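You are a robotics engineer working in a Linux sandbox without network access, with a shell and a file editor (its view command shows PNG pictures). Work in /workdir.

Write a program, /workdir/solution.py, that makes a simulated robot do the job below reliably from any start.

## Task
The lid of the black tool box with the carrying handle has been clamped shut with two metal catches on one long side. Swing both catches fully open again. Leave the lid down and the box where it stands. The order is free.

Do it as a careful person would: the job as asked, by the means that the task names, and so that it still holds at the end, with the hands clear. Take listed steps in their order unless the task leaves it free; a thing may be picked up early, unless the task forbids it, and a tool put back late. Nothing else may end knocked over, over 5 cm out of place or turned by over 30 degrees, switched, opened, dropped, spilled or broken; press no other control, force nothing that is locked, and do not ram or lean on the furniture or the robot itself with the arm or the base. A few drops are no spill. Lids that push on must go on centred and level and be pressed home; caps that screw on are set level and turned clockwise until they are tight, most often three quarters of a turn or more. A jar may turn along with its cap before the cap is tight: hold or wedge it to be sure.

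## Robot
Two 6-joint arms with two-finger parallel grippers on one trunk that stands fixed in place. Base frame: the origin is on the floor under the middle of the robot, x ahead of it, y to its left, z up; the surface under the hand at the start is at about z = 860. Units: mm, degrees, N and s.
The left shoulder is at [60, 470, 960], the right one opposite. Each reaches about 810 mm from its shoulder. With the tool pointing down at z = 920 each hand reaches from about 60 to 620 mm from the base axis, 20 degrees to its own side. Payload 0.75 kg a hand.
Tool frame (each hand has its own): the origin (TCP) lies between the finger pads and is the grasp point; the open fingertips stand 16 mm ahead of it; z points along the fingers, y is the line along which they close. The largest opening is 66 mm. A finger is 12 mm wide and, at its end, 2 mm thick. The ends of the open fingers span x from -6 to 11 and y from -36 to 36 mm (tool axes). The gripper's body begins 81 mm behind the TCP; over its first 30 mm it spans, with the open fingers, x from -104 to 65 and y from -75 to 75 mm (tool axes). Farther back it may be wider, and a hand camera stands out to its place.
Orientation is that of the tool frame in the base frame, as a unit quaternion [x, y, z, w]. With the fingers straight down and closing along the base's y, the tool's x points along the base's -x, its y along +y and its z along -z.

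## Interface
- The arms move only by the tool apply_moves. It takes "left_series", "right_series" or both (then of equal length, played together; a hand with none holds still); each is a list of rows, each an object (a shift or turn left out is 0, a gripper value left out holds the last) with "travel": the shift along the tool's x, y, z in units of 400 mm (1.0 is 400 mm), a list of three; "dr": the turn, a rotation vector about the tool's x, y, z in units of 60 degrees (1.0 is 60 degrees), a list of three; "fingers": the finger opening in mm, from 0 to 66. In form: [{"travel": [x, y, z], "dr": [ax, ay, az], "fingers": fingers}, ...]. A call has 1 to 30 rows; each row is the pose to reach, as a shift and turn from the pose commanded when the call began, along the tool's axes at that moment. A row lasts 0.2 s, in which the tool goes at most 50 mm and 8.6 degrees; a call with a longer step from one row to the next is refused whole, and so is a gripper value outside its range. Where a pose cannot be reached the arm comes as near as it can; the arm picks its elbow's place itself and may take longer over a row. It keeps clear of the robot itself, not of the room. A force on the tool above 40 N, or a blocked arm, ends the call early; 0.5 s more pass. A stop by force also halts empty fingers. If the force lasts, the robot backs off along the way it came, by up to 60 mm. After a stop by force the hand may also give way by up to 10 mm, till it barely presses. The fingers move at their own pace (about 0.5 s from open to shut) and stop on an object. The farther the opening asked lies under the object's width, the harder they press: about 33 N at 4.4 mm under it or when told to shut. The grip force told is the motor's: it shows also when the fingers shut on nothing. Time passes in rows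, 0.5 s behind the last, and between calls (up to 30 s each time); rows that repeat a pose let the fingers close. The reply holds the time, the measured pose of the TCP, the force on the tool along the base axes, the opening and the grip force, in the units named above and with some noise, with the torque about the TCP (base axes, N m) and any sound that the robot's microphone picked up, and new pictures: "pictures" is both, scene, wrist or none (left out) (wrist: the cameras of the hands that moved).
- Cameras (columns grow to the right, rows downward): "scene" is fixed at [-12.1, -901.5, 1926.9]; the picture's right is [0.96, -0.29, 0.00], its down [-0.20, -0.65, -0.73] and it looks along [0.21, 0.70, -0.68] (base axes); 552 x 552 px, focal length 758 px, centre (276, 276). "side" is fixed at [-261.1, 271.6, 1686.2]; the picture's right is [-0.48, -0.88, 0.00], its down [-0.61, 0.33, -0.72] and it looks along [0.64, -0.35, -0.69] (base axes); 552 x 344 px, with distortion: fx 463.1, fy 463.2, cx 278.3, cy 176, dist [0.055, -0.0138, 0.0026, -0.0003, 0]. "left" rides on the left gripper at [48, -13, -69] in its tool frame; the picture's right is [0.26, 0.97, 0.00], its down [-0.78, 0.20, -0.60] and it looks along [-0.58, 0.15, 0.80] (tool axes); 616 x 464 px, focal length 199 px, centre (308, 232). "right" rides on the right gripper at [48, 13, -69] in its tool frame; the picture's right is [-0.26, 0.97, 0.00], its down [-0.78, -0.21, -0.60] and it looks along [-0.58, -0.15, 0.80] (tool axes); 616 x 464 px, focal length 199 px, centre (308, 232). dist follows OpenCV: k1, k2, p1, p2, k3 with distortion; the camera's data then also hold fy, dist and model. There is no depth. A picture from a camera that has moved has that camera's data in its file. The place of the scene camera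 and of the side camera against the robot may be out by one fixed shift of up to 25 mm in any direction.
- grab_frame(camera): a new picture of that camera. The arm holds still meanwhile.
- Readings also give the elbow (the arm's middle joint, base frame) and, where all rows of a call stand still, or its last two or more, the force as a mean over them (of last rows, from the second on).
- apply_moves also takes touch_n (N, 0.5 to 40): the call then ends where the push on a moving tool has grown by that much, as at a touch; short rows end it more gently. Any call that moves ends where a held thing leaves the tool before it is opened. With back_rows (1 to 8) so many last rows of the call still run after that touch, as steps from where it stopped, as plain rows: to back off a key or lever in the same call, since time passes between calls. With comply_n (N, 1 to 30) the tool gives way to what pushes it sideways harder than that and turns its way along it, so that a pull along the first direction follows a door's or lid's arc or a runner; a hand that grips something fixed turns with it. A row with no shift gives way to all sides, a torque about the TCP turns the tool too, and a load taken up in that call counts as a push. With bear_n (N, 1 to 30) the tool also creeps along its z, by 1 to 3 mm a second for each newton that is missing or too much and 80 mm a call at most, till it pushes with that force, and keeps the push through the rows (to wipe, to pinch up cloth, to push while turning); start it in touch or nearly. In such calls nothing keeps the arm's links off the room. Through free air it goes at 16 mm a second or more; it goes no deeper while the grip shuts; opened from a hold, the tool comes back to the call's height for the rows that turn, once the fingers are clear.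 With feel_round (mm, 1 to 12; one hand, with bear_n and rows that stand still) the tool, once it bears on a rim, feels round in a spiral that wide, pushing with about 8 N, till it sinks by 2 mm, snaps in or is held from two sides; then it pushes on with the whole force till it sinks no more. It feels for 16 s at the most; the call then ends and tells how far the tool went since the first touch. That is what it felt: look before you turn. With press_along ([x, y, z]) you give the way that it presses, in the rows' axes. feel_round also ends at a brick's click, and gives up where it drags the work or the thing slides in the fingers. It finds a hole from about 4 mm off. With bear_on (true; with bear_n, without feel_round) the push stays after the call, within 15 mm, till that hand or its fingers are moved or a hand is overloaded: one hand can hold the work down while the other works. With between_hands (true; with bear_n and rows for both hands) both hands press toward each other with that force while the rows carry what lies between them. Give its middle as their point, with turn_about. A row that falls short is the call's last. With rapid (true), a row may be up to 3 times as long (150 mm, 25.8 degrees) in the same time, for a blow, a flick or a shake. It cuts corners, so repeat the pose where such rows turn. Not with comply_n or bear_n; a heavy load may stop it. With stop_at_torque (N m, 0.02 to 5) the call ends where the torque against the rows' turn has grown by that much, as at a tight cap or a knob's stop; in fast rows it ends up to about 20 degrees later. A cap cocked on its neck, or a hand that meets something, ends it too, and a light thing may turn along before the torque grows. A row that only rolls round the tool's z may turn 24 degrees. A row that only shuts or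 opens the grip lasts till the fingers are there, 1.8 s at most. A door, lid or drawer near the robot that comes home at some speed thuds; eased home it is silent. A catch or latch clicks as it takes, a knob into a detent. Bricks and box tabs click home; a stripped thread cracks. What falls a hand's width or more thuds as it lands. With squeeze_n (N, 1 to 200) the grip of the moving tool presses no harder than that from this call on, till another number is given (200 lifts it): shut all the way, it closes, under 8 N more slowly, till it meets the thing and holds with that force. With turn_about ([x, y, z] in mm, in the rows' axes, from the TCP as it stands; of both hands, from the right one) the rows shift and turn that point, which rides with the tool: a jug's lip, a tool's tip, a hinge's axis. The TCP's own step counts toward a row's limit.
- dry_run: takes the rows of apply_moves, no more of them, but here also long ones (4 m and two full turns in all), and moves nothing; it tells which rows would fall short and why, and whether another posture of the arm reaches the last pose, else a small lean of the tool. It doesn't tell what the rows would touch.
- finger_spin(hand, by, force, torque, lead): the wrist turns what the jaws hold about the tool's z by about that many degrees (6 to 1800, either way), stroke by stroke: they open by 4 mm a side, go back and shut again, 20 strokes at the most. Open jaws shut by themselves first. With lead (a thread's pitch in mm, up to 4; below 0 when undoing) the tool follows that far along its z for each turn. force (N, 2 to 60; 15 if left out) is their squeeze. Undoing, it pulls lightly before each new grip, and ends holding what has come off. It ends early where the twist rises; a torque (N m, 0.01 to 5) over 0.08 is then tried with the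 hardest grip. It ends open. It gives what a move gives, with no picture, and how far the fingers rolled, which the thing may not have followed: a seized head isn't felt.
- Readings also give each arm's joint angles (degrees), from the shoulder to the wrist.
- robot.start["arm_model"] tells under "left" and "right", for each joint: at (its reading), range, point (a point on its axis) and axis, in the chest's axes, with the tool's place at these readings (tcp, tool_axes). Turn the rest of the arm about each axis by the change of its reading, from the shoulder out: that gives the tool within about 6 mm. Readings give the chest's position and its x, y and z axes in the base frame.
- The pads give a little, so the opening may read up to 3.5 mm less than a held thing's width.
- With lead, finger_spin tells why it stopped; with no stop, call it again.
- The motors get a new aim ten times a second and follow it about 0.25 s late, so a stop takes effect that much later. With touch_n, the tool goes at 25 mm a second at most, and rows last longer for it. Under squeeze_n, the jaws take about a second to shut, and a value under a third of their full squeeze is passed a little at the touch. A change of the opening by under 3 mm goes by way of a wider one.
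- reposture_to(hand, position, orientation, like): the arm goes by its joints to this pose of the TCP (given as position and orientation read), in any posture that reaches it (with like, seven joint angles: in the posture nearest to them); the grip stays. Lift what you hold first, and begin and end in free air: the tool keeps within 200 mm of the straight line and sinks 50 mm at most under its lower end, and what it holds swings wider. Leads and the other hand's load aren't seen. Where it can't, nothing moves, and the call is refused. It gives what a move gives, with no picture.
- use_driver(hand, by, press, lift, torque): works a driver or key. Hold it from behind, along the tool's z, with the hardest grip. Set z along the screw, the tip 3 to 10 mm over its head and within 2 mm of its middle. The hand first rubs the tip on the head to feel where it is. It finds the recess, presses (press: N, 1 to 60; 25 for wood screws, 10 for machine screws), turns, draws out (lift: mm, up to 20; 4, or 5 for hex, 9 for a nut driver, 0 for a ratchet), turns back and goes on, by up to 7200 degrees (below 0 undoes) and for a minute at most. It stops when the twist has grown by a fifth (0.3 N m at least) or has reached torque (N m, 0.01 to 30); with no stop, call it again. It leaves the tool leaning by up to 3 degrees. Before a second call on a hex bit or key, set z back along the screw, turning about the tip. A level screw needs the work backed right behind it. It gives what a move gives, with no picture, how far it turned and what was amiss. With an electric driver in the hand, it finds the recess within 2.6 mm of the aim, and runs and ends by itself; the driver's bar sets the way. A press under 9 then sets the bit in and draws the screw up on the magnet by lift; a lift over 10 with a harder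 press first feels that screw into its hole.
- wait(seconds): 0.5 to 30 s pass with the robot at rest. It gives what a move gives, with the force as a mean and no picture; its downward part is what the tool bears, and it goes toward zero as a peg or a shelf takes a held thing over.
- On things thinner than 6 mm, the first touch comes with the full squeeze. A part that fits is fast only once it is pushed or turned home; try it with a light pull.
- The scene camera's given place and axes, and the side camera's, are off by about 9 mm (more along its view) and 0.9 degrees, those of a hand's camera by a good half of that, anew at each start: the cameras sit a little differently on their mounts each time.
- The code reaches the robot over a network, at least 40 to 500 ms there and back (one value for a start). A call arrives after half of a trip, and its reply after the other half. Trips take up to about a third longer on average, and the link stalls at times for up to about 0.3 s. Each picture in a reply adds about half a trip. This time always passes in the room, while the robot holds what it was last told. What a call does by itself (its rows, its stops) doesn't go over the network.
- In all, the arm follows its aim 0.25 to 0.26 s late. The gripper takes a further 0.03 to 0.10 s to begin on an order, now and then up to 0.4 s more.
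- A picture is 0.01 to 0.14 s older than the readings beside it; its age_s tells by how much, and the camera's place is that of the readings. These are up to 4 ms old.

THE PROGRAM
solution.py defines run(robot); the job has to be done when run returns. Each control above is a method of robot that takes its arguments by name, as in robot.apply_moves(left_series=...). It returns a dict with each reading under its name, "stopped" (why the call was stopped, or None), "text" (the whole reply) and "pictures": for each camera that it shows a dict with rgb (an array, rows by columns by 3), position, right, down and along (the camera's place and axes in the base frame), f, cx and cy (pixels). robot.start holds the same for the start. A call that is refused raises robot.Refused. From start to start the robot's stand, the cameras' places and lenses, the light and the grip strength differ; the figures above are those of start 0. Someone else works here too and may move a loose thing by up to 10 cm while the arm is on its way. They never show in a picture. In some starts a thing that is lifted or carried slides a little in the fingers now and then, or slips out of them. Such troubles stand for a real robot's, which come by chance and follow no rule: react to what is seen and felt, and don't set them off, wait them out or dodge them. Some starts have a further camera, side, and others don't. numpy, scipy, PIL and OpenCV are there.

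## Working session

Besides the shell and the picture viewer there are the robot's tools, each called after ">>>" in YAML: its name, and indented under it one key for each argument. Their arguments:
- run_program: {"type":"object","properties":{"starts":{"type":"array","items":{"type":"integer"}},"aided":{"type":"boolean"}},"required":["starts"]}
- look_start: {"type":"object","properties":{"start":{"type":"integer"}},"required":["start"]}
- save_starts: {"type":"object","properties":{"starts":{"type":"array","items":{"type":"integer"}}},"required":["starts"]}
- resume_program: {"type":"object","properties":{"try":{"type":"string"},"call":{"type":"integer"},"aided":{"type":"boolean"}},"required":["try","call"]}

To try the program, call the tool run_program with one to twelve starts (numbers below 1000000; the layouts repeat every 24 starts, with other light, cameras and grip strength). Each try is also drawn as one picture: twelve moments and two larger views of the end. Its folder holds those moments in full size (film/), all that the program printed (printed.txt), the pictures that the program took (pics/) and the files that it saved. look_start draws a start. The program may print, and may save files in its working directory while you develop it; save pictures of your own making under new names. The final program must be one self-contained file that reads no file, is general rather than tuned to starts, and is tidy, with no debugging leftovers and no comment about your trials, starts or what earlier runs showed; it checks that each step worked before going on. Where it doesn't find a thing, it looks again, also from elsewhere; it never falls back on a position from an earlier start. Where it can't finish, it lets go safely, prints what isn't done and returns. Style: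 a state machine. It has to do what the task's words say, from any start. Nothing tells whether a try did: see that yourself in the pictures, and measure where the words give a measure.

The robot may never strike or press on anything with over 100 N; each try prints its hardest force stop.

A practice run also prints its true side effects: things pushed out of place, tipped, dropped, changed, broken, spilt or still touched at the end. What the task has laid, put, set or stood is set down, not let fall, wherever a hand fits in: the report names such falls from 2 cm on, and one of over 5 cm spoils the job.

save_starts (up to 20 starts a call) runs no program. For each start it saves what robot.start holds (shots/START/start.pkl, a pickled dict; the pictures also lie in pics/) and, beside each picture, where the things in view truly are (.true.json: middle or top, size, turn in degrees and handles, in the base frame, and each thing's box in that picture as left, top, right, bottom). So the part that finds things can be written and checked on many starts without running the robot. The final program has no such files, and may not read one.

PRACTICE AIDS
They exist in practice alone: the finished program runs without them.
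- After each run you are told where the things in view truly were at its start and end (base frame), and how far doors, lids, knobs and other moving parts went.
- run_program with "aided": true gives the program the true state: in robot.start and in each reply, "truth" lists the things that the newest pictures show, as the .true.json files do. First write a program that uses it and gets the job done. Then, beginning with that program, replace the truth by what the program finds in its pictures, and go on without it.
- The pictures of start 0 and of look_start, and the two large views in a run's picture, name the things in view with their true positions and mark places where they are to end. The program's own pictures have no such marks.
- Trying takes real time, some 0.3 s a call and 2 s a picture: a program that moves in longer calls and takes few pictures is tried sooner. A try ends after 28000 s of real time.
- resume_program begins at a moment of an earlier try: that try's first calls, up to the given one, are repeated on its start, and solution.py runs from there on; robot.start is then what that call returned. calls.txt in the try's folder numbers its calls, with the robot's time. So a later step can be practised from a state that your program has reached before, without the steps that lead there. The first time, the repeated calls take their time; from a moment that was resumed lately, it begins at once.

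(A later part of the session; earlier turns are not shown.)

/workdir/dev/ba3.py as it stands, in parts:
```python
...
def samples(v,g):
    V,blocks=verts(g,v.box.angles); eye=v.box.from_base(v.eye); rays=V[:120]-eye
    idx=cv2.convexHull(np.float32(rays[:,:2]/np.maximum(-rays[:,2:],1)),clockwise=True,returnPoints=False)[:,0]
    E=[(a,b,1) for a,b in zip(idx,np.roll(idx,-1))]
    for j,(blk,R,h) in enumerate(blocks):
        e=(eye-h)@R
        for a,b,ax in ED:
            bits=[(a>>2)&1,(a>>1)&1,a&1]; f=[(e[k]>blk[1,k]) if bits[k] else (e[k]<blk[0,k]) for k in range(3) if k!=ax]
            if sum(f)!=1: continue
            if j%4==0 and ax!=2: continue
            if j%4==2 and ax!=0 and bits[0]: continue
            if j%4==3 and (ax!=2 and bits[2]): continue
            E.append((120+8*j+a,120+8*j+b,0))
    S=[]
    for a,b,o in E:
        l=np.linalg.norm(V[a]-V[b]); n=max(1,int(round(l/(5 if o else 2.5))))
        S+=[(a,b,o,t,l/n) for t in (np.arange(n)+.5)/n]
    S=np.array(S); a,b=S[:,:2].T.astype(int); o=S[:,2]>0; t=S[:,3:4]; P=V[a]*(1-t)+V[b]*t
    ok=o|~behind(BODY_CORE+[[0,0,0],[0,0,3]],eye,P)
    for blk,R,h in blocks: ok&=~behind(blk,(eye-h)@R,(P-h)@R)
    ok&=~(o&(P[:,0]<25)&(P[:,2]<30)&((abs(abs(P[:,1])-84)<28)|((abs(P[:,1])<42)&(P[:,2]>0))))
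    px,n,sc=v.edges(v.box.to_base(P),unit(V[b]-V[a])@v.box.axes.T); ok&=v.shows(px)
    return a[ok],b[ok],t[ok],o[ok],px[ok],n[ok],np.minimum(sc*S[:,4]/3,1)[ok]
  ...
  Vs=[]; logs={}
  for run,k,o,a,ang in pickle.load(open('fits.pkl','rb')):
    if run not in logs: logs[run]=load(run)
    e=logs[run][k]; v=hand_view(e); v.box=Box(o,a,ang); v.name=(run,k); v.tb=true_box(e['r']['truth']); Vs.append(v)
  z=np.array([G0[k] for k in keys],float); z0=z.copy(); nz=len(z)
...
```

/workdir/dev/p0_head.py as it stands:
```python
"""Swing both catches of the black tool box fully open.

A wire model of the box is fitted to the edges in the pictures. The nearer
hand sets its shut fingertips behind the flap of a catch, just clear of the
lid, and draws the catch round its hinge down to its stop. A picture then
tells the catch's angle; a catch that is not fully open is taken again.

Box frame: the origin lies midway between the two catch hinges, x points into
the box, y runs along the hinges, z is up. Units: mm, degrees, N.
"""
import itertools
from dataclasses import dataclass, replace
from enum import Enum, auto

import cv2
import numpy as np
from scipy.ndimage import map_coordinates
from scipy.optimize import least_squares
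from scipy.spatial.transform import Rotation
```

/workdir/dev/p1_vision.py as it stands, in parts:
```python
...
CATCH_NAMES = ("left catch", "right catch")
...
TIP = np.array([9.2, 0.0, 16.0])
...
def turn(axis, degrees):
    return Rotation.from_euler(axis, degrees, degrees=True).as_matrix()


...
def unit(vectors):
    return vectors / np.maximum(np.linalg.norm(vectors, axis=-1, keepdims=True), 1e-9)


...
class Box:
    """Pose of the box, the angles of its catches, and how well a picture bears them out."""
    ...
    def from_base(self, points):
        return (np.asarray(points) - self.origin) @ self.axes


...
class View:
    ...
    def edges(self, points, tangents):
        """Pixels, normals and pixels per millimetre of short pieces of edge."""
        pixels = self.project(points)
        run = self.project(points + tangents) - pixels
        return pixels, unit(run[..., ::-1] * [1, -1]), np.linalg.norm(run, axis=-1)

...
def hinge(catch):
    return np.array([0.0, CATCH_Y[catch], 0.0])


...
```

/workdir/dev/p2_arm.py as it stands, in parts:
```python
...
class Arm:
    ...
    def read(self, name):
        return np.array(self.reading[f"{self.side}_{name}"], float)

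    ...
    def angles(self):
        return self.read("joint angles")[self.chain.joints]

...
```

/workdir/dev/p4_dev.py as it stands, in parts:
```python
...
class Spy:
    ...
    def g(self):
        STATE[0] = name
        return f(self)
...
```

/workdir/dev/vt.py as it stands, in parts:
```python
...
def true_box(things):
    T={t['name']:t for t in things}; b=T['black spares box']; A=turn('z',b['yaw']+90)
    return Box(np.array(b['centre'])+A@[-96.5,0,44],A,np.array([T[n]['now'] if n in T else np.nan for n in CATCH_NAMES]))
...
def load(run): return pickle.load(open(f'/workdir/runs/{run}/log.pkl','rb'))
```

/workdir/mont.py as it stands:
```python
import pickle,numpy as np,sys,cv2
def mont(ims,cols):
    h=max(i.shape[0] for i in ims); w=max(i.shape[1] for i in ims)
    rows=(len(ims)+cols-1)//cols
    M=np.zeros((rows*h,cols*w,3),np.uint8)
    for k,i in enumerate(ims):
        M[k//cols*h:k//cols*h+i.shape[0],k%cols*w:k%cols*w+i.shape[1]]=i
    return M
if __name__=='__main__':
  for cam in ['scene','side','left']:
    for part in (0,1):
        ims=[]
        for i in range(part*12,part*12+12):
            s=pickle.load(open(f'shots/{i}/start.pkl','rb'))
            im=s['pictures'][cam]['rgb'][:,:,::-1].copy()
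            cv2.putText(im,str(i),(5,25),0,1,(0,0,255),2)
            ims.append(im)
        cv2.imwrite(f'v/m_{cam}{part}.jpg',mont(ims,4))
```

View /workdir/runs/008_start5/film.png

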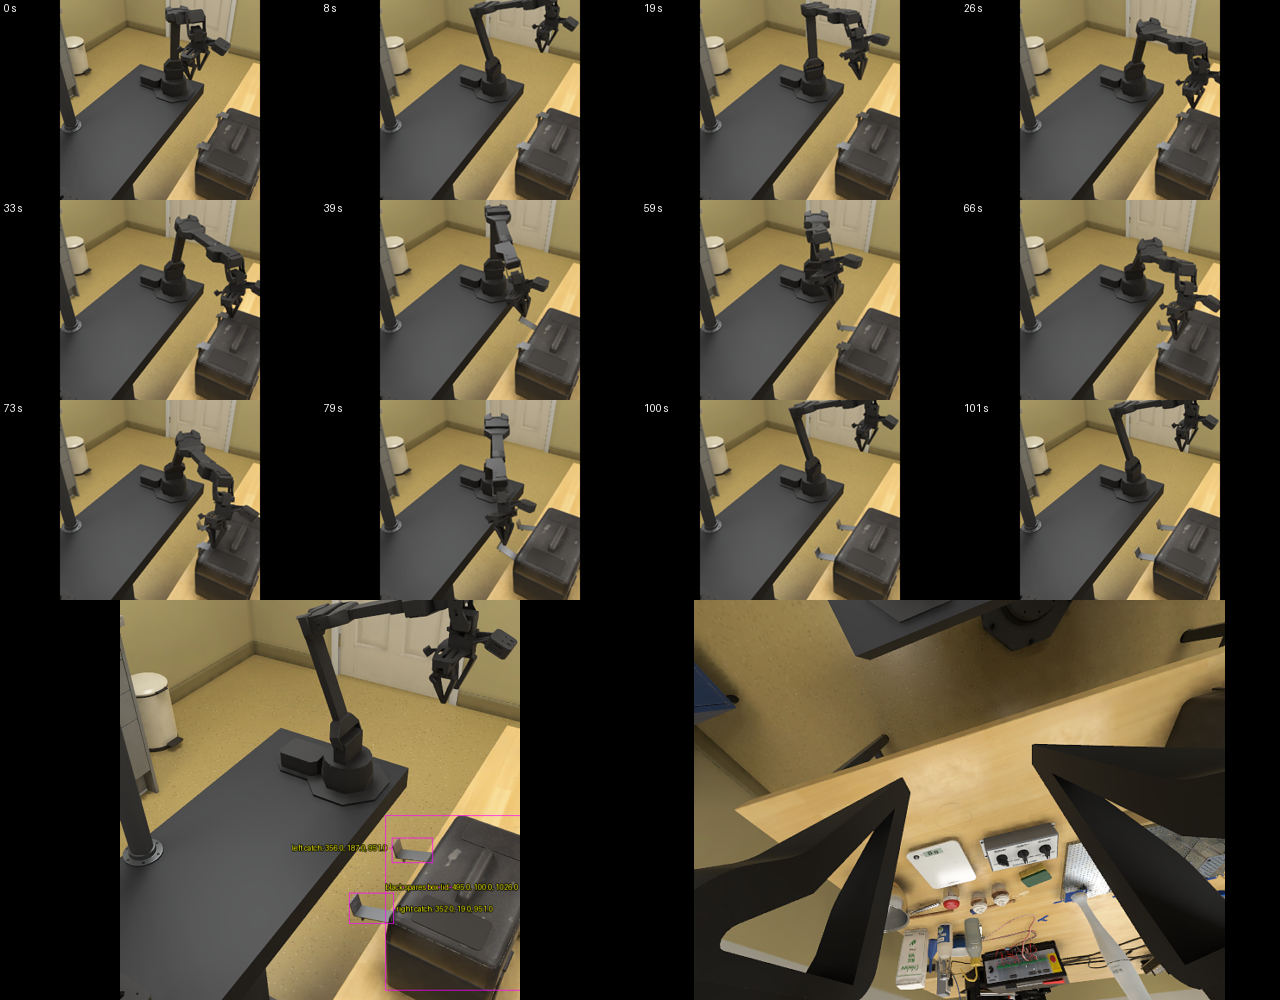

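>>> run_program:
  starts: [24,31,32,33,34,35,36,37,40,43]
  aided: true

```text
start 24: the program ran to its end; ended at 102 s after 21 calls; force stops 0; side effects: none; picture: runs/009_start24/film.png
truly, at the start (base frame, mm): left catch middle [356.0, 184.0, 1012.0], turned to -0.0 degrees (shut 0.0, open 110.0); right catch middle [356.0, 16.0, 1012.0], turned to -0.0 degrees (shut 0.0, open 110.0); black spares box lid middle [449.0, 100.0, 1026.0], turned to -0.0 degrees (shut 0.0, open 105.0); black spares box middle [450.0, 100.0, 921.0], turned -90.0 degrees; belt speed switch middle [647.0, -451.0, 920.0], turned to -45.0 degrees (shut -45.0, open 45.0); lower belt switch middle [647.0, -390.0, 920.0], turned to 0.0 degrees (shut -50.0, open 50.0); upright clamp handle middle [757.0, 269.0, 1062.0], slid to 0.0 (shut 0.0, open -43.0); upper belt switch middle [647.0, -329.0, 920.0], turned to 0.0 degrees (shut -50.0, open 50.0)
truly, at the end (base frame, mm): left catch middle [307.0, 186.0, 951.0], turned to 110.0 degrees (shut 0.0, open 110.0); right catch middle [305.0, 18.0, 951.0], turned to 110.0 degrees (shut 0.0, open 110.0); belt speed switch middle [647.0, -451.0, 920.0], turned to -45.0 degrees (shut -45.0, open 45.0); black spares box lid middle [447.0, 100.0, 1026.0], turned to -0.0 degrees (shut 0.0, open 105.0); lower belt switch middle [647.0, -390.0, 920.0], turned to 0.0 degrees (shut -50.0, open 50.0); upper belt switch middle [647.0, -329.0, 920.0], turned to 0.0 degrees (shut -50.0, open 50.0)
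truly, parts that move: left catch turns from 0 (shut) to 110 (open) degrees: -0 at the start, -0 to 110 on the way, 110 at the end; right catch turns from 0 (shut) to 110 (open) degrees: -0 at the start, -0 to 110 on the way, 110 at the end; black spares box lid turns from 0 (shut) to 105 (open) degrees: -0 at the start, -0 to -0 on the way, -0 at the end; belt speed switch turns from -45 (shut) to 45 (open) degrees: -45 at the start, -45 to -45 on the way, -45 at the end; lower belt switch turns from -50 (shut) to 50 (open) degrees: 0 at the start, 0 to 0 on the way, 0 at the end; upright clamp handle slides from 0 (shut) to -43 (open) mm: 0 at the start, 0 to 0 on the way, 0 at the end; upper belt switch turns from -50 (shut) to 50 (open) degrees: 0 at the start, 0 to 0 on the way, 0 at the end; upright clamp screw turns from 0 (shut) to 3700 (open) degrees: 7.3 at the start, 7.3 to 7.3 on the way, 7.3 at the end

start 31: the program ran to its end; ended at 124 s after 22 calls; force stops 0; side effects: none; picture: runs/009_start31/film.png
truly, at the start (base frame, mm): left catch middle [406.0, 134.0, 1012.0], turned to -0.0 degrees (shut 0.0, open 110.0); right catch middle [406.0, -34.0, 1012.0], turned to -0.0 degrees (shut 0.0, open 110.0); black spares box lid middle [499.0, 50.0, 1026.0], turned to -0.0 degrees (shut 0.0, open 105.0); black spares box middle [500.0, 50.0, 921.0], turned -90.0 degrees
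truly, at the end (base frame, mm): left catch middle [361.0, 134.0, 951.0], turned to 110.0 degrees (shut 0.0, open 110.0); right catch middle [360.0, -34.0, 951.0], turned to 110.0 degrees (shut 0.0, open 110.0)
truly, parts that move: left catch turns from 0 (shut) to 110 (open) degrees: -0 at the start, -0 to 110 on the way, 110 at the end; right catch turns from 0 (shut) to 110 (open) degrees: -0 at the start, -0 to 110 on the way, 110 at the end; black spares box lid turns from 0 (shut) to 105 (open) degrees: -0 at the start, -0 to -0 on the way, -0 at the end; upright clamp handle slides from 0 (shut) to -43 (open) mm: 0 at the start, 0 to 0 on the way, 0 at the end; upright clamp screw turns from 0 (shut) to 3700 (open) degrees: 7.3 at the start, 7.3 to 7.3 on the way, 7.3 at the end; upright clamp pad slides from -58 (shut) to 42 (open) mm: 0.1 at the start, 0.1 to 0.1 on the way, 0.1 at the end; upper belt switch turns from -50 (shut) to 50 (open) degrees: 0 at the start, 0 to 0 on the way, 0 at the end

start 32: the program ran to its end; ended at 105 s after 21 calls; force stops 0; side effects: none; picture: runs/009_start32/film.png
truly, at the start (base frame, mm): left catch middle [406.0, 184.0, 1012.0], turned to -0.0 degrees (shut 0.0, open 110.0); right catch middle [406.0, 16.0, 1012.0], turned to -0.0 degrees (shut 0.0, open 110.0); black spares box lid middle [499.0, 100.0, 1026.0], turned to -0.0 degrees (shut 0.0, open 105.0); black spares box middle [500.0, 100.0, 921.0], turned -90.0 degrees
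truly, at the end (base frame, mm): left catch middle [357.0, 186.0, 951.0], turned to 110.0 degrees (shut 0.0, open 110.0); right catch middle [354.0, 18.0, 951.0], turned to 110.0 degrees (shut 0.0, open 110.0); black spares box lid middle [496.0, 100.0, 1026.0], turned to -0.0 degrees (shut 0.0, open 105.0)
truly, parts that move: left catch turns from 0 (shut) to 110 (open) degrees: -0 at the start, -0 to 110 on the way, 110 at the end; right catch turns from 0 (shut) to 110 (open) degrees: -0 at the start, -0 to 110 on the way, 110 at the end; black spares box lid turns from 0 (shut) to 105 (open) degrees: -0 at the start, -0 to -0 on the way, -0 at the end; upright clamp handle slides from 0 (shut) to -43 (open) mm: 0 at the start, 0 to 0 on the way, 0 at the end; upright clamp screw turns from 0 (shut) to 3700 (open) degrees: 7.3 at the start, 7.3 to 7.3 on the way, 7.3 at the end; upright clamp pad slides from -58 (shut) to 42 (open) mm: 0.1 at the start, 0.1 to 0.1 on the way, 0.1 at the end

start 33: the program ran to its end; ended at 122 s after 22 calls; force stops 0; side effects: none; picture: runs/009_start33/film.png
truly, at the start (base frame, mm): left catch middle [406.0, 134.0, 1012.0], turned to -0.0 degrees (shut 0.0, open 110.0); right catch middle [406.0, -34.0, 1012.0], turned to -0.0 degrees (shut 0.0, open 110.0); black spares box lid middle [499.0, 50.0, 1026.0], turned to -0.0 degrees (shut 0.0, open 105.0); black spares box middle [500.0, 50.0, 921.0], turned -90.0 degrees
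truly, at the end (base frame, mm): left catch middle [361.0, 132.0, 951.0], turned to 110.0 degrees (shut 0.0, open 110.0); right catch middle [362.0, -36.0, 951.0], turned to 110.0 degrees (shut 0.0, open 110.0)
truly, parts that move: left catch turns from 0 (shut) to 110 (open) degrees: -0 at the start, -0 to 110 on the way, 110 at the end; right catch turns from 0 (shut) to 110 (open) degrees: -0 at the start, -0 to 110 on the way, 110 at the end; black spares box lid turns from 0 (shut) to 105 (open) degrees: -0 at the start, -0 to -0 on the way, -0 at the end; upright clamp handle slides from 0 (shut) to -43 (open) mm: 0 at the start, 0 to 0 on the way, 0 at the end; upright clamp screw turns from 0 (shut) to 3700 (open) degrees: 7.3 at the start, 7.3 to 7.3 on the way, 7.3 at the end; upper belt switch turns from -50 (shut) to 50 (open) degrees: 0 at the start, 0 to 0 on the way, 0 at the end

start 34: the program ran to its end; ended at 105 s after 21 calls; force stops 0; side effects: none; picture: runs/009_start34/film.png
truly, at the start (base frame, mm): left catch middle [406.0, 184.0, 1012.0], turned to -0.0 degrees (shut 0.0, open 110.0); right catch middle [406.0, 16.0, 1012.0], turned to -0.0 degrees (shut 0.0, open 110.0); black spares box lid middle [499.0, 100.0, 1026.0], turned to -0.0 degrees (shut 0.0, open 105.0); black spares box middle [500.0, 100.0, 921.0], turned -90.0 degrees
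truly, at the end (base frame, mm): left catch middle [356.0, 186.0, 953.0], turned to 108.2 degrees (shut 0.0, open 110.0); right catch middle [354.0, 18.0, 951.0], turned to 110.0 degrees (shut 0.0, open 110.0); black spares box lid middle [496.0, 100.0, 1026.0], turned to -0.0 degrees (shut 0.0, open 105.0)
truly, parts that move: left catch turns from 0 (shut) to 110 (open) degrees: -0 at the start, -0 to 108.2 on the way, 108.2 at the end; right catch turns from 0 (shut) to 110 (open) degrees: -0 at the start, -0 to 110 on the way, 110 at the end; black spares box lid turns from 0 (shut) to 105 (open) degrees: -0 at the start, -0 to -0 on the way, -0 at the end; upright clamp handle slides from 0 (shut) to -43 (open) mm: 0 at the start, 0 to 0 on the way, 0 at the end; upright clamp screw turns from 0 (shut) to 3700 (open) degrees: 7.3 at the start, 7.3 to 7.3 on the way, 7.3 at the end; upright clamp pad slides from -58 (shut) to 42 (open) mm: 0.1 at the start, 0.1 to 0.1 on the way, 0.1 at the end

start 35: the program ran to its end; ended at 113 s after 22 calls; force stops 0; side effects: none; picture: runs/009_start35/film.png
truly, at the start (base frame, mm): left catch middle [406.0, 134.0, 1012.0], turned to -0.0 degrees (shut 0.0, open 110.0); right catch middle [406.0, -34.0, 1012.0], turned to -0.0 degrees (shut 0.0, open 110.0); black spares box lid middle [499.0, 50.0, 1026.0], turned to -0.0 degrees (shut 0.0, open 105.0); black spares box middle [500.0, 50.0, 921.0], turned -90.0 degrees
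truly, at the end (base frame, mm): left catch middle [359.0, 135.0, 951.0], turned to 110.0 degrees (shut 0.0, open 110.0); right catch middle [359.0, -33.0, 951.0], turned to 110.0 degrees (shut 0.0, open 110.0)
truly, parts that move: left catch turns from 0 (shut) to 110 (open) degrees: -0 at the start, -0 to 110 on the way, 110 at the end; right catch turns from 0 (shut) to 110 (open) degrees: -0 at the start, -0 to 110 on the way, 110 at the end; black spares box lid turns from 0 (shut) to 105 (open) degrees: -0 at the start, -0 to -0 on the way, -0 at the end; upright clamp screw turns from 0 (shut) to 3700 (open) degrees: 7.3 at the start, 7.3 to 7.3 on the way, 7.3 at the end; upright clamp handle slides from 0 (shut) to -43 (open) mm: 0 at the start, 0 to 0 on the way, 0 at the end; upper belt switch turns from -50 (shut) to 50 (open) degrees: 0 at the start, 0 to 0 on the way, 0 at the end

start 36: the program ran to its end; ended at 110 s after 21 calls; force stops 0; side effects: none; picture: runs/009_start36/film.png
truly, at the start (base frame, mm): left catch middle [406.0, 184.0, 1012.0], turned to -0.0 degrees (shut 0.0, open 110.0); right catch middle [406.0, 16.0, 1012.0], turned to -0.0 degrees (shut 0.0, open 110.0); black spares box lid middle [499.0, 100.0, 1026.0], turned to -0.0 degrees (shut 0.0, open 105.0); black spares box middle [500.0, 100.0, 921.0], turned -90.0 degrees
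truly, at the end (base frame, mm): left catch middle [357.0, 185.0, 951.0], turned to 110.0 degrees (shut 0.0, open 110.0); right catch middle [354.0, 17.0, 951.0], turned to 110.0 degrees (shut 0.0, open 110.0); black spares box lid middle [496.0, 98.0, 1026.0], turned to -0.0 degrees (shut 0.0, open 105.0)
truly, parts that move: left catch turns from 0 (shut) to 110 (open) degrees: -0 at the start, -0 to 110 on the way, 110 at the end; right catch turns from 0 (shut) to 110 (open) degrees: -0 at the start, -0 to 110 on the way, 110 at the end; black spares box lid turns from 0 (shut) to 105 (open) degrees: -0 at the start, -0 to -0 on the way, -0 at the end; upright clamp handle slides from 0 (shut) to -43 (open) mm: 0 at the start, 0 to 0 on the way, 0 at the end; upright clamp screw turns from 0 (shut) to 3700 (open) degrees: 7.3 at the start, 7.3 to 7.3 on the way, 7.3 at the end; upright clamp pad slides from -58 (shut) to 42 (open) mm: 0.1 at the start, 0.1 to 0.1 on the way, 0.1 at the end

start 37: the program ran to its end; ended at 110 s after 21 calls; force stops 0; side effects: none; picture: runs/009_start37/film.png
truly, at the start (base frame, mm): left catch middle [406.0, 184.0, 1012.0], turned to -0.0 degrees (shut 0.0, open 110.0); right catch middle [406.0, 16.0, 1012.0], turned to -0.0 degrees (shut 0.0, open 110.0); black spares box lid middle [499.0, 100.0, 1026.0], turned to -0.0 degrees (shut 0.0, open 105.0); black spares box middle [500.0, 100.0, 921.0], turned -90.0 degrees
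truly, at the end (base frame, mm): left catch middle [356.0, 185.0, 951.0], turned to 110.0 degrees (shut 0.0, open 110.0); right catch middle [354.0, 17.0, 951.0], turned to 110.0 degrees (shut 0.0, open 110.0); black spares box lid middle [496.0, 99.0, 1026.0], turned to -0.0 degrees (shut 0.0, open 105.0)
truly, parts that move: left catch turns from 0 (shut) to 110 (open) degrees: -0 at the start, -0 to 110 on the way, 110 at the end; right catch turns from 0 (shut) to 110 (open) degrees: -0 at the start, -0 to 110 on the way, 110 at the end; black spares box lid turns from 0 (shut) to 105 (open) degrees: -0 at the start, -0 to -0 on the way, -0 at the end; upright clamp handle slides from 0 (shut) to -43 (open) mm: 0 at the start, 0 to 0 on the way, 0 at the end; upright clamp screw turns from 0 (shut) to 3700 (open) degrees: 7.3 at the start, 7.3 to 7.3 on the way, 7.3 at the end; upright clamp pad slides from -58 (shut) to 42 (open) mm: 0.1 at the start, 0.1 to 0.1 on the way, 0.1 at the end

start 40: the program ran to its end; ended at 98 s after 21 calls; force stops 0; side effects: none; picture: runs/009_start40/film.png
truly, at the start (base frame, mm): left catch middle [406.0, 184.0, 1012.0], turned to -0.0 degrees (shut 0.0, open 110.0); right catch middle [406.0, 16.0, 1012.0], turned to -0.0 degrees (shut 0.0, open 110.0); black spares box lid middle [499.0, 100.0, 1026.0], turned to -0.0 degrees (shut 0.0, open 105.0); black spares box middle [500.0, 100.0, 921.0], turned -90.0 degrees
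truly, at the end (base frame, mm): left catch middle [360.0, 185.0, 951.0], turned to 110.0 degrees (shut 0.0, open 110.0); right catch middle [357.0, 17.0, 951.0], turned to 110.0 degrees (shut 0.0, open 110.0); black spares box lid middle [499.0, 98.0, 1026.0], turned to -0.0 degrees (shut 0.0, open 105.0)
truly, parts that move: left catch turns from 0 (shut) to 110 (open) degrees: -0 at the start, -0 to 110 on the way, 110 at the end; right catch turns from 0 (shut) to 110 (open) degrees: -0 at the start, -0 to 110 on the way, 110 at the end; black spares box lid turns from 0 (shut) to 105 (open) degrees: -0 at the start, -0 to -0 on the way, -0 at the end; upright clamp handle slides from 0 (shut) to -43 (open) mm: 0 at the start, 0 to 0 on the way, 0 at the end; upright clamp screw turns from 0 (shut) to 3700 (open) degrees: 7.3 at the start, 7.3 to 7.3 on the way, 7.3 at the end; upright clamp pad slides from -58 (shut) to 42 (open) mm: 0.1 at the start, 0.1 to 0.1 on the way, 0.1 at the end

start 43: the program ran to its end; ended at 98 s after 21 calls; force stops 0; side effects: none; picture: runs/009_start43/film.png
truly, at the start (base frame, mm): left catch middle [406.0, 184.0, 1012.0], turned to -0.0 degrees (shut 0.0, open 110.0); right catch middle [406.0, 16.0, 1012.0], turned to -0.0 degrees (shut 0.0, open 110.0); black spares box lid middle [499.0, 100.0, 1026.0], turned to -0.0 degrees (shut 0.0, open 105.0); black spares box middle [500.0, 100.0, 921.0], turned -90.0 degrees
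truly, at the end (base frame, mm): left catch middle [358.0, 185.0, 951.0], turned to 110.0 degrees (shut 0.0, open 110.0); right catch middle [354.0, 17.0, 951.0], turned to 110.0 degrees (shut 0.0, open 110.0); black spares box lid middle [496.0, 98.0, 1026.0], turned to -0.0 degrees (shut 0.0, open 105.0)
truly, parts that move: left catch turns from 0 (shut) to 110 (open) degrees: -0 at the start, -0 to 110 on the way, 110 at the end; right catch turns from 0 (shut) to 110 (open) degrees: -0 at the start, -0 to 110 on the way, 110 at the end; black spares box lid turns from 0 (shut) to 105 (open) degrees: -0 at the start, -0 to -0 on the way, -0 at the end; upright clamp handle slides from 0 (shut) to -43 (open) mm: 0 at the start, 0 to 0 on the way, 0 at the end; upright clamp screw turns from 0 (shut) to 3700 (open) degrees: 7.3 at the start, 7.3 to 7.3 on the way, 7.3 at the end; upright clamp pad slides from -58 (shut) to 42 (open) mm: 0.1 at the start, 0.1 to 0.1 on the way, 0.1 at the end
```

```bash
cd /workdir/dev && cat >> vt.py <<'E'
import glob
def truth(r):
    T = {t['name']: t for t in r.get('truth', [])}
    if all(n in T for n in CATCH_NAMES):
        p = [np.array(T[n]['pivot']) for n in CATCH_NAMES]; d = p[0] - p[1]
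        return Box((p[0] + p[1]) / 2, turn('z', np.degrees(np.arctan2(-d[0], d[1]))), np.array([T[n]['now'] for n in CATCH_NAMES]))
    return true_box(r['truth']) if 'black spares box' in T else None
def runs(*pats): return sorted(os.path.basename(p) for pat in pats for p in glob.glob(f'/workdir/runs/{pat}*'))
E
cat > stats.py <<'E'
from vt import *
from collections import defaultdict
S=defaultdict(list)
for run in runs(*sys.argv[1:]):
    prev=''
    for e in load(run):
        r=e['r']; tag=e['tag']+('2' if prev==e['tag']=='align' else ''); prev=e['tag']
        if 'want' not in e: continue
        h=e['side']; tip=np.array(r[h+'_position'])+Rotation.from_quat(r[h+'_orientation']).as_matrix()@TIP; tb=truth(r)
        if tag in('align2','hook','press'): S[tag+' err'].append(tip-e['want'][0])
        if 'seen' in e:
            b=Box(**e['seen']); g=Box(**e['guess']); c=e['catch']
            if tag=='inspect' and b.angles[c]>50: tag='check'
            S[tag+' tip,jump'].append(np.r_[b.from_base(tip)-hinge(c),b.from_base(tip)-g.from_base(tip)])
            S[tag+' ev,body,catch,ang,angerr'].append([b.evidence,100*b.body_match,100*b.catch_match[c],b.angles[c],b.angles[c]-(tb.angles[c] if tb else 0)])
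for k in sorted(S): A=np.array(S[k]); print(k,len(A),'min',A.min(0),'med',np.median(A,0),'max',A.max(0))
E
python3 stats.py 008 009 | sed 's/  */ /g'; grep -h mount ../runs/009*/out.txt | paste - -; grep -A1 -E 'draw|press' ../runs/009_start34/out.txt
```

```text
align ev,body,catch,ang,angerr 26 min [250.4 63.8 61.8 0. 0. ] med [379.5 86.9 88.5 0. 0. ] max [593.7 98.6 94.3 0.8 0.8]
align tip,jump 26 min [ 30.4 -7.1 114.3 -6.4 -6.3 -5.5] med [ 36.5 -1.1 119.5 -0.7 -0.9 -0.5] max [ 42.7 4.6 125.7 4.5 5.9 6.8]
align2 err 26 min [-2.3 -2.1 -2.6] med [-0.3 0.3 0.4] max [0.9 1.8 3.2]
align2 ev,body,catch,ang,angerr 26 min [300. 68.2 70.8 0. 0. ] med [331.4 86.4 88.7 0. 0. ] max [556. 99.5 94. 0.4 0.4]
align2 tip,jump 26 min [33.1 -2. 88.8 -1.1 -1.1 -0.6] med [36. 0.3 92.3 0.3 -0.1 0.1] max [37.6 1.9 95.3 2.6 0.7 1.9]
check ev,body,catch,ang,angerr 26 min [335.1 70.9 84.8 105.2 -4.8] med [426.7 79.9 88. 109.4 -0.6] max [512.7 90.6 91.6 114.2 4.2]
check tip,jump 26 min [-79. -72. 162.2 -5.1 -2.6 -7.7] med [-73.8 70.9 171.5 -1.9 0.7 -0.3] max [-68.8 74.8 177.1 1.6 3.1 5.2]
draw ev,body,catch,ang,angerr 26 min [183. 66. 76.7 71.2 -3.4] med [357. 80.8 85.8 74.3 0.4] max [465.3 88. 92.3 78.8 3.1]
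draw tip,jump 26 min [-59.7 -7.6 32.1 -1.8 -7.3 -2.3] med [-54.1 -0.1 34.2 2.5 -2.2 1.6] max [-48.1 5. 39.1 9.1 5.1 6.4]
hook err 26 min [-1.2 -1.5 0.7] med [ 0.2 -0. 1.9] max [1.4 1.7 3.1]
hook ev,body,catch,ang,angerr 26 min [272.7 61.5 74.1 0. 0. ] med [320. 90.1 85.8 0. 0. ] max [497.6 99.3 91.7 0.3 0.3]
hook tip,jump 26 min [34. -1.7 72.7 -1.2 -0.8 -0.5] med [36.4 0.1 73.7 -0.1 -0.1 0.1] max [38. 2.3 74.1 0.9 0.9 1.7]
inspect ev,body,catch,ang,angerr 26 min [292.8 74.4 69.7 0. 0. ] med [393.7 81.3 78.7 0. 0. ] max [543.7 88.9 83.2 1.4 1.4]
inspect tip,jump 26 min [-97.6 -63.6 162.1 -23.5 -21. -7.2] med [-71.4 64. 168.6 -0.7 -0.8 -0.8] max [-41.6 83.6 176.6 32.6 15.9 6.9]
press err 26 min [-3.7 -4.3 1.4] med [-1.4 -0.4 5.6] max [ 1.8 3.7 12.9]
  mount (-1.1 0.6 1.6 1.2 0.1 0.3)	  mount (-1.9 -2.6 -6.4 -0.8 -0.2 -0.0)
  mount (-5.6 7.3 1.4 -0.0 -0.3 -0.2)	  mount (-7.1 0.1 11.1 -1.5 0.0 -0.4)
  mount (-1.2 2.8 -0.8 0.9 0.6 -0.1)	  mount (-6.4 -6.9 10.6 -1.3 -0.0 -0.2)
  mount (4.8 2.9 -10.6 1.4 0.4 0.3)	  mount (-3.5 -2.1 -5.0 -0.8 -0.3 -0.2)
  mount (8.2 -0.3 -6.6 1.9 0.6 0.6)	  mount (-2.5 -2.4 6.4 -1.5 -0.1 -0.1)
  mount (1.5 1.8 2.9 1.5 0.4 0.0)	  mount (3.6 0.0 2.5 -1.3 0.4 -0.1)
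  mount (-8.3 4.0 9.3 0.6 -0.4 0.3)	  mount (8.1 0.6 -7.1 -1.0 1.0 0.0)
  mount (4.1 2.3 -3.6 0.9 0.6 -0.1)	  mount (-0.7 -2.6 8.0 -0.4 0.1 -0.2)
  mount (4.0 -2.5 -4.2 2.2 -0.0 0.9)	  mount (4.7 -1.4 -4.3 -1.6 0.6 -0.5)
  mount (-4.3 4.2 4.5 0.8 -0.3 -0.3)	  mount (4.9 -3.6 -3.0 -0.5 0.6 -0.6)
 9 draw     l err (-0.0 -0.3 1.8) F (12 -12 5) sag (0.6 0.2) true (403.0 100.0 -0.0 73.3 -0.0)
      tip (-56.2 -3.2 34.0) jump (0.3 -2.9 -0.5) rot (-2.5 3.3 2.7) yaw 0.8 ang (76.4 0.0) ev 375 m 0.75 0.77
10 press    l err (-0.1 -0.1 4.0) F (0 -2 8) sag (0.6 0.2) true (403.0 100.0 -0.0 107.5 -0.0)
11 withdraw l err (-1.7 0.5 4.1) F (-10 12 -11) sag (0.6 0.1) true (403.0 100.0 -0.0 107.7 -0.0)
12 inspect  l err (-1.2 1.4 2.5) F (1 -1 -9) sag (0.2 0.1) true (403.0 100.0 -0.0 107.7 -0.0)
--
17 draw     l err (-0.7 1.6 0.1) F (11 -19 3) sag (1.0 -0.4) true (401.0 101.0 -0.7 108.0 75.3)
      tip (-54.1 -4.8 37.2) jump (3.2 -6.4 4.4) rot (-2.6 2.6 1.9) yaw 1.5 ang (108.8 76.0) ev 425 m 0.86 0.85
18 press    l err (-2.4 -1.1 4.8) F (-10 19 -2) sag (1.0 -0.4) true (401.0 101.0 -0.7 108.2 110.0)
19 withdraw l err (0.3 -0.6 1.2) F (-11 24 -14) sag (0.9 -0.3) true (401.0 101.0 -0.7 108.2 110.0)
20 inspect  l err (-1.5 1.6 0.1) F (10 -18 9) sag (0.5 0.1) true (401.0 101.0 -0.7 108.2 110.0)
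```

```bash
cd /workdir/dev && cp fits.pkl fits007.pkl && cp g3.json g3_007.json && python3 - <<'E'
from vt import *
out=[]
for run in runs('008','009'):
    for k,e in enumerate(load(run)):
        if 'seen' in e and e['tag']!='hook':
            tb=truth(e['r']); b=Box(**e['seen']); out.append((run,k,b.origin,b.axes,np.where(np.isnan(tb.angles),b.angles,np.maximum(tb.angles,0))))
            if e['tag'] in('inspect','draw') and b.angles[0]>50 and run[:3]=='009': print(run[9:],e['tag'][0],e['side'][0],e['catch'],(b.angles-tb.angles).round(1).tolist(),end=' | ')
    print()
pickle.dump(out,open('fits.pkl','wb'))
s=open('ba3.py').read()
s=s.replace("if j%4==3 and (ax!=2 and bits[2]): continue","if j%4==3: continue").replace("BODY_CORE+[[0,0,0],[0,0,3]]","BODY_CORE")
s=s.replace("    px,n,sc=v.edges(","    ok&=~o|(P[:,2]>-104)|(abs((np.cross(unit(V[b]-V[a]),[0,0,1])*unit(eye-P)).sum(1))>.2)\n    px,n,sc=v.edges(").replace("v.tb=true_box(e['r']['truth'])","v.tb=truth(e['r'])")
s=s.replace("if run not in logs: logs[run]=load(run)","if run not in logs: logs={run:load(run)}")
open('ba3.py','w').write(s)
E
time python3 ba3.py > ba.txt; head -1 ba.txt; grep start34 ba.txt
```

```text
24 d l 0 [0.9, 0.0] | 24 i l 0 [-3.7, 0.0] | 24 i l 1 [0.8, 0.0] | 24 d l 1 [0.5, 0.7] | 24 i l 1 [0.1, 4.2] | 
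31 d l 0 [1.2, 0.0] | 31 i l 0 [-0.5, 0.0] | 31 i r 1 [0.5, 0.0] | 31 d r 1 [0.4, -3.4] | 31 i r 1 [0.4, -1.2] | 
32 d l 0 [2.5, 0.0] | 32 i l 0 [3.9, 0.0] | 32 i l 1 [1.1, 1.0] | 32 d l 1 [3.4, 0.1] | 32 i l 1 [1.3, 1.3] | 
33 d l 0 [0.0, 0.0] | 33 i l 0 [-4.1, 1.0] | 33 i r 1 [0.7, 0.0] | 33 i r 1 [0.0, -4.0] | 
34 d l 0 [3.1, 0.0] | 34 i l 0 [-1.7, 1.1] | 34 i l 1 [0.1, 0.5] | 34 d l 1 [0.8, 0.7] | 34 i l 1 [0.8, 0.8] | 
35 d l 0 [0.0, 0.0] | 35 i l 0 [-0.8, 0.0] | 35 i r 1 [0.5, 0.8] | 35 d r 1 [0.1, -1.2] | 35 i r 1 [-0.1, -4.8] | 
36 d l 0 [0.8, 0.0] | 36 i l 0 [0.0, 0.0] | 36 i l 1 [-0.2, 0.0] | 36 d l 1 [-0.2, -1.4] | 36 i l 1 [0.6, 1.5] | 
37 d l 0 [0.2, 0.0] | 37 i l 0 [-0.7, 0.0] | 37 i l 1 [0.2, 0.0] | 37 d l 1 [-0.1, -1.3] | 37 i l 1 [0.8, 1.3] | 
40 d l 0 [-1.2, 0.0] | 40 i l 0 [-4.0, 0.0] | 40 i l 1 [0.7, 1.0] | 40 d l 1 [-0.2, -1.4] | 40 i l 1 [1.5, 1.2] | 
43 d l 0 [1.1, 0.0] | 43 i l 0 [-0.4, 0.0] | 43 i l 1 [0.9, 0.7] | 43 d l 1 [0.6, -1.3] | 43 i l 1 [0.8, 1.4] | 
{'cy': 84.0, 'lx': 0.2, 'lw': 13.78, 'fw': 13.88, 'fx0': -0.74, 'fx1': 29.44, 'fz0': 76.64, 'fz1': 76.95, 'tw': 10.95, 'tx': -10.53, 'tz0': 64.08, 'tz1': 65.03, 'z0': -104.13, 'd0': 81.21, 'l0': 141.75, 'r0': 9.07, 'z1': 18.16, 'd1': 88.01, 'l1': 148.94, 'r1': 12.85, 'z2': 61.57, 'd2': 85.6, 'l2': 147.24, 'r2': 12.62, 'z3': 70.35, 'd3': 82.26, 'l3': 143.68, 'r3': 13.58, 'z4': 74.01, 'd4': 65.64, 'l4': 137.42, 'r4': 20.5, 'mid': 96.75, 'px': 3.11, 'pw': 21.87, 'pz0': -10.22, 'pz1': 17.0}
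('009_start34', 5) 0.24 [-84.9 146.8 169.6] [-3.   2.6  1.4] off [-5.3 -0.1  0.7]
('009_start34', 6) 0.27 [ 37.6  84.4 119.9] [-2.7  2.5  1.6] off [-3.3  1.1  2.2]
('009_start34', 7) 0.29 [37.5 83.7 89.9] [-2.8  2.5  1.9] off [-3.6  0.7  2. ]
('009_start34', 9) 0.25 [-55.5  80.6  38.6] [-2.9  2.4  2.7] off [-4.3  2.6 -1.3]
('009_start34', 12) 0.26 [-72.1 158.2 173.6] [-2.9  2.6  1.3] off [-4.6 -0.8  2.1]
('009_start34', 13) 0.15 [-69.3 -16.8 172.5] [-2.4  2.9  1.4] off [-3.7  1.8 -1.5]
('009_start34', 14) 0.17 [ 35.4 -84.4 117.4] [-2.6  3.2  1.1] off [-2.1  3.2  2. ]
('009_start34', 15) 0.26 [ 36.4 -83.4  93.4] [-2.7  3.   1.1] off [-1.9  2.5  1.6]
('009_start34', 17) 0.19 [-53.9 -88.8  38.7] [-2.3  2.5  1.9] off [-1.7  5.2 -3.6]
('009_start34', 20) 0.21 [-70.8 -10.1 169.7] [-2.4  2.8  1.2] off [-4.6  2.5 -1.6]
real	0m53.241s
user	1m42.386s
sys	0m0.332s
```

```bash
cd /workdir/dev && cat > t_press.py <<'E'
from vt import *
for run in runs(*sys.argv[1:]):
    out=run[4:]; last=None
    for e in load(run):
        if e['tag']=='press':
            r=e['r']; h=e['side']; tip=np.array(r[h+'_position'])+Rotation.from_quat(r[h+'_orientation']).as_matrix()@TIP; T={t['name']:t for t in r['truth']}; tb=truth(r)
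            out+=' [%s dz %.1f Fz %.0f %s t%s]'%(h[0],(tip-e['want'][0])[2],r[h+'_ft_force'][2],tb.angles[c],T.get('black spares box',{}).get('tilt'))
        if e['tag']=='withdraw': tb=truth(e['r']); out+=' box %.0f %.0f %.1f ||'%(*tb.origin[:2],tb.yaw)
        c=e.get('catch',locals().get('c'))
    print(out)
E
python3 t_press.py 009
```

```text
start24 [l dz 3.4 Fz 9 110.0 t0] box 354 100 0.3 || [l dz 4.5 Fz 1 110.0 t0] box 352 101 -0.3 ||
start31 [l dz 9.2 Fz 15 110.0 t0] box 405 49 -0.0 || [r dz 10.6 Fz 4 110.0 t0] box 406 50 -0.0 ||
start32 [l dz 3.3 Fz 12 110.0 t0] box 403 100 -0.0 || [l dz 4.1 Fz -1 110.0 t0] box 401 101 -0.7 ||
start33 [l dz 9.0 Fz 20 110.0 t0] box 407 48 -0.0 || [r dz 4.4 Fz 1 110.0 t0] box 406 48 0.3 ||
start34 [l dz 4.0 Fz 8 107.5 t0] box 403 100 -0.0 || [l dz 4.8 Fz -2 110.0 t0] box 401 101 -0.7 ||
start35 [l dz 2.9 Fz 13 110.0 t0] box 404 50 0.3 || [r dz 12.9 Fz 6 110.0 t0] box 404 51 -0.3 ||
start36 [l dz 4.5 Fz 15 110.0 t0] box 405 99 -0.0 || [l dz 8.2 Fz 3 110.0 t0] box 401 100 -1.4 ||
start37 [l dz 5.6 Fz 11 110.0 t0] box 403 100 -0.0 || [l dz 7.0 Fz 2 110.0 t0] box 400 101 -1.0 ||
start40 [l dz 7.1 Fz 17 110.0 t0] box 407 98 -0.0 || [l dz 5.8 Fz 2 110.0 t0] box 404 100 -1.0 ||
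start43 [l dz 6.1 Fz 15 110.0 t0] box 406 99 -0.0 || [l dz 8.8 Fz 6 110.0 t0] box 401 100 -1.4 ||
```

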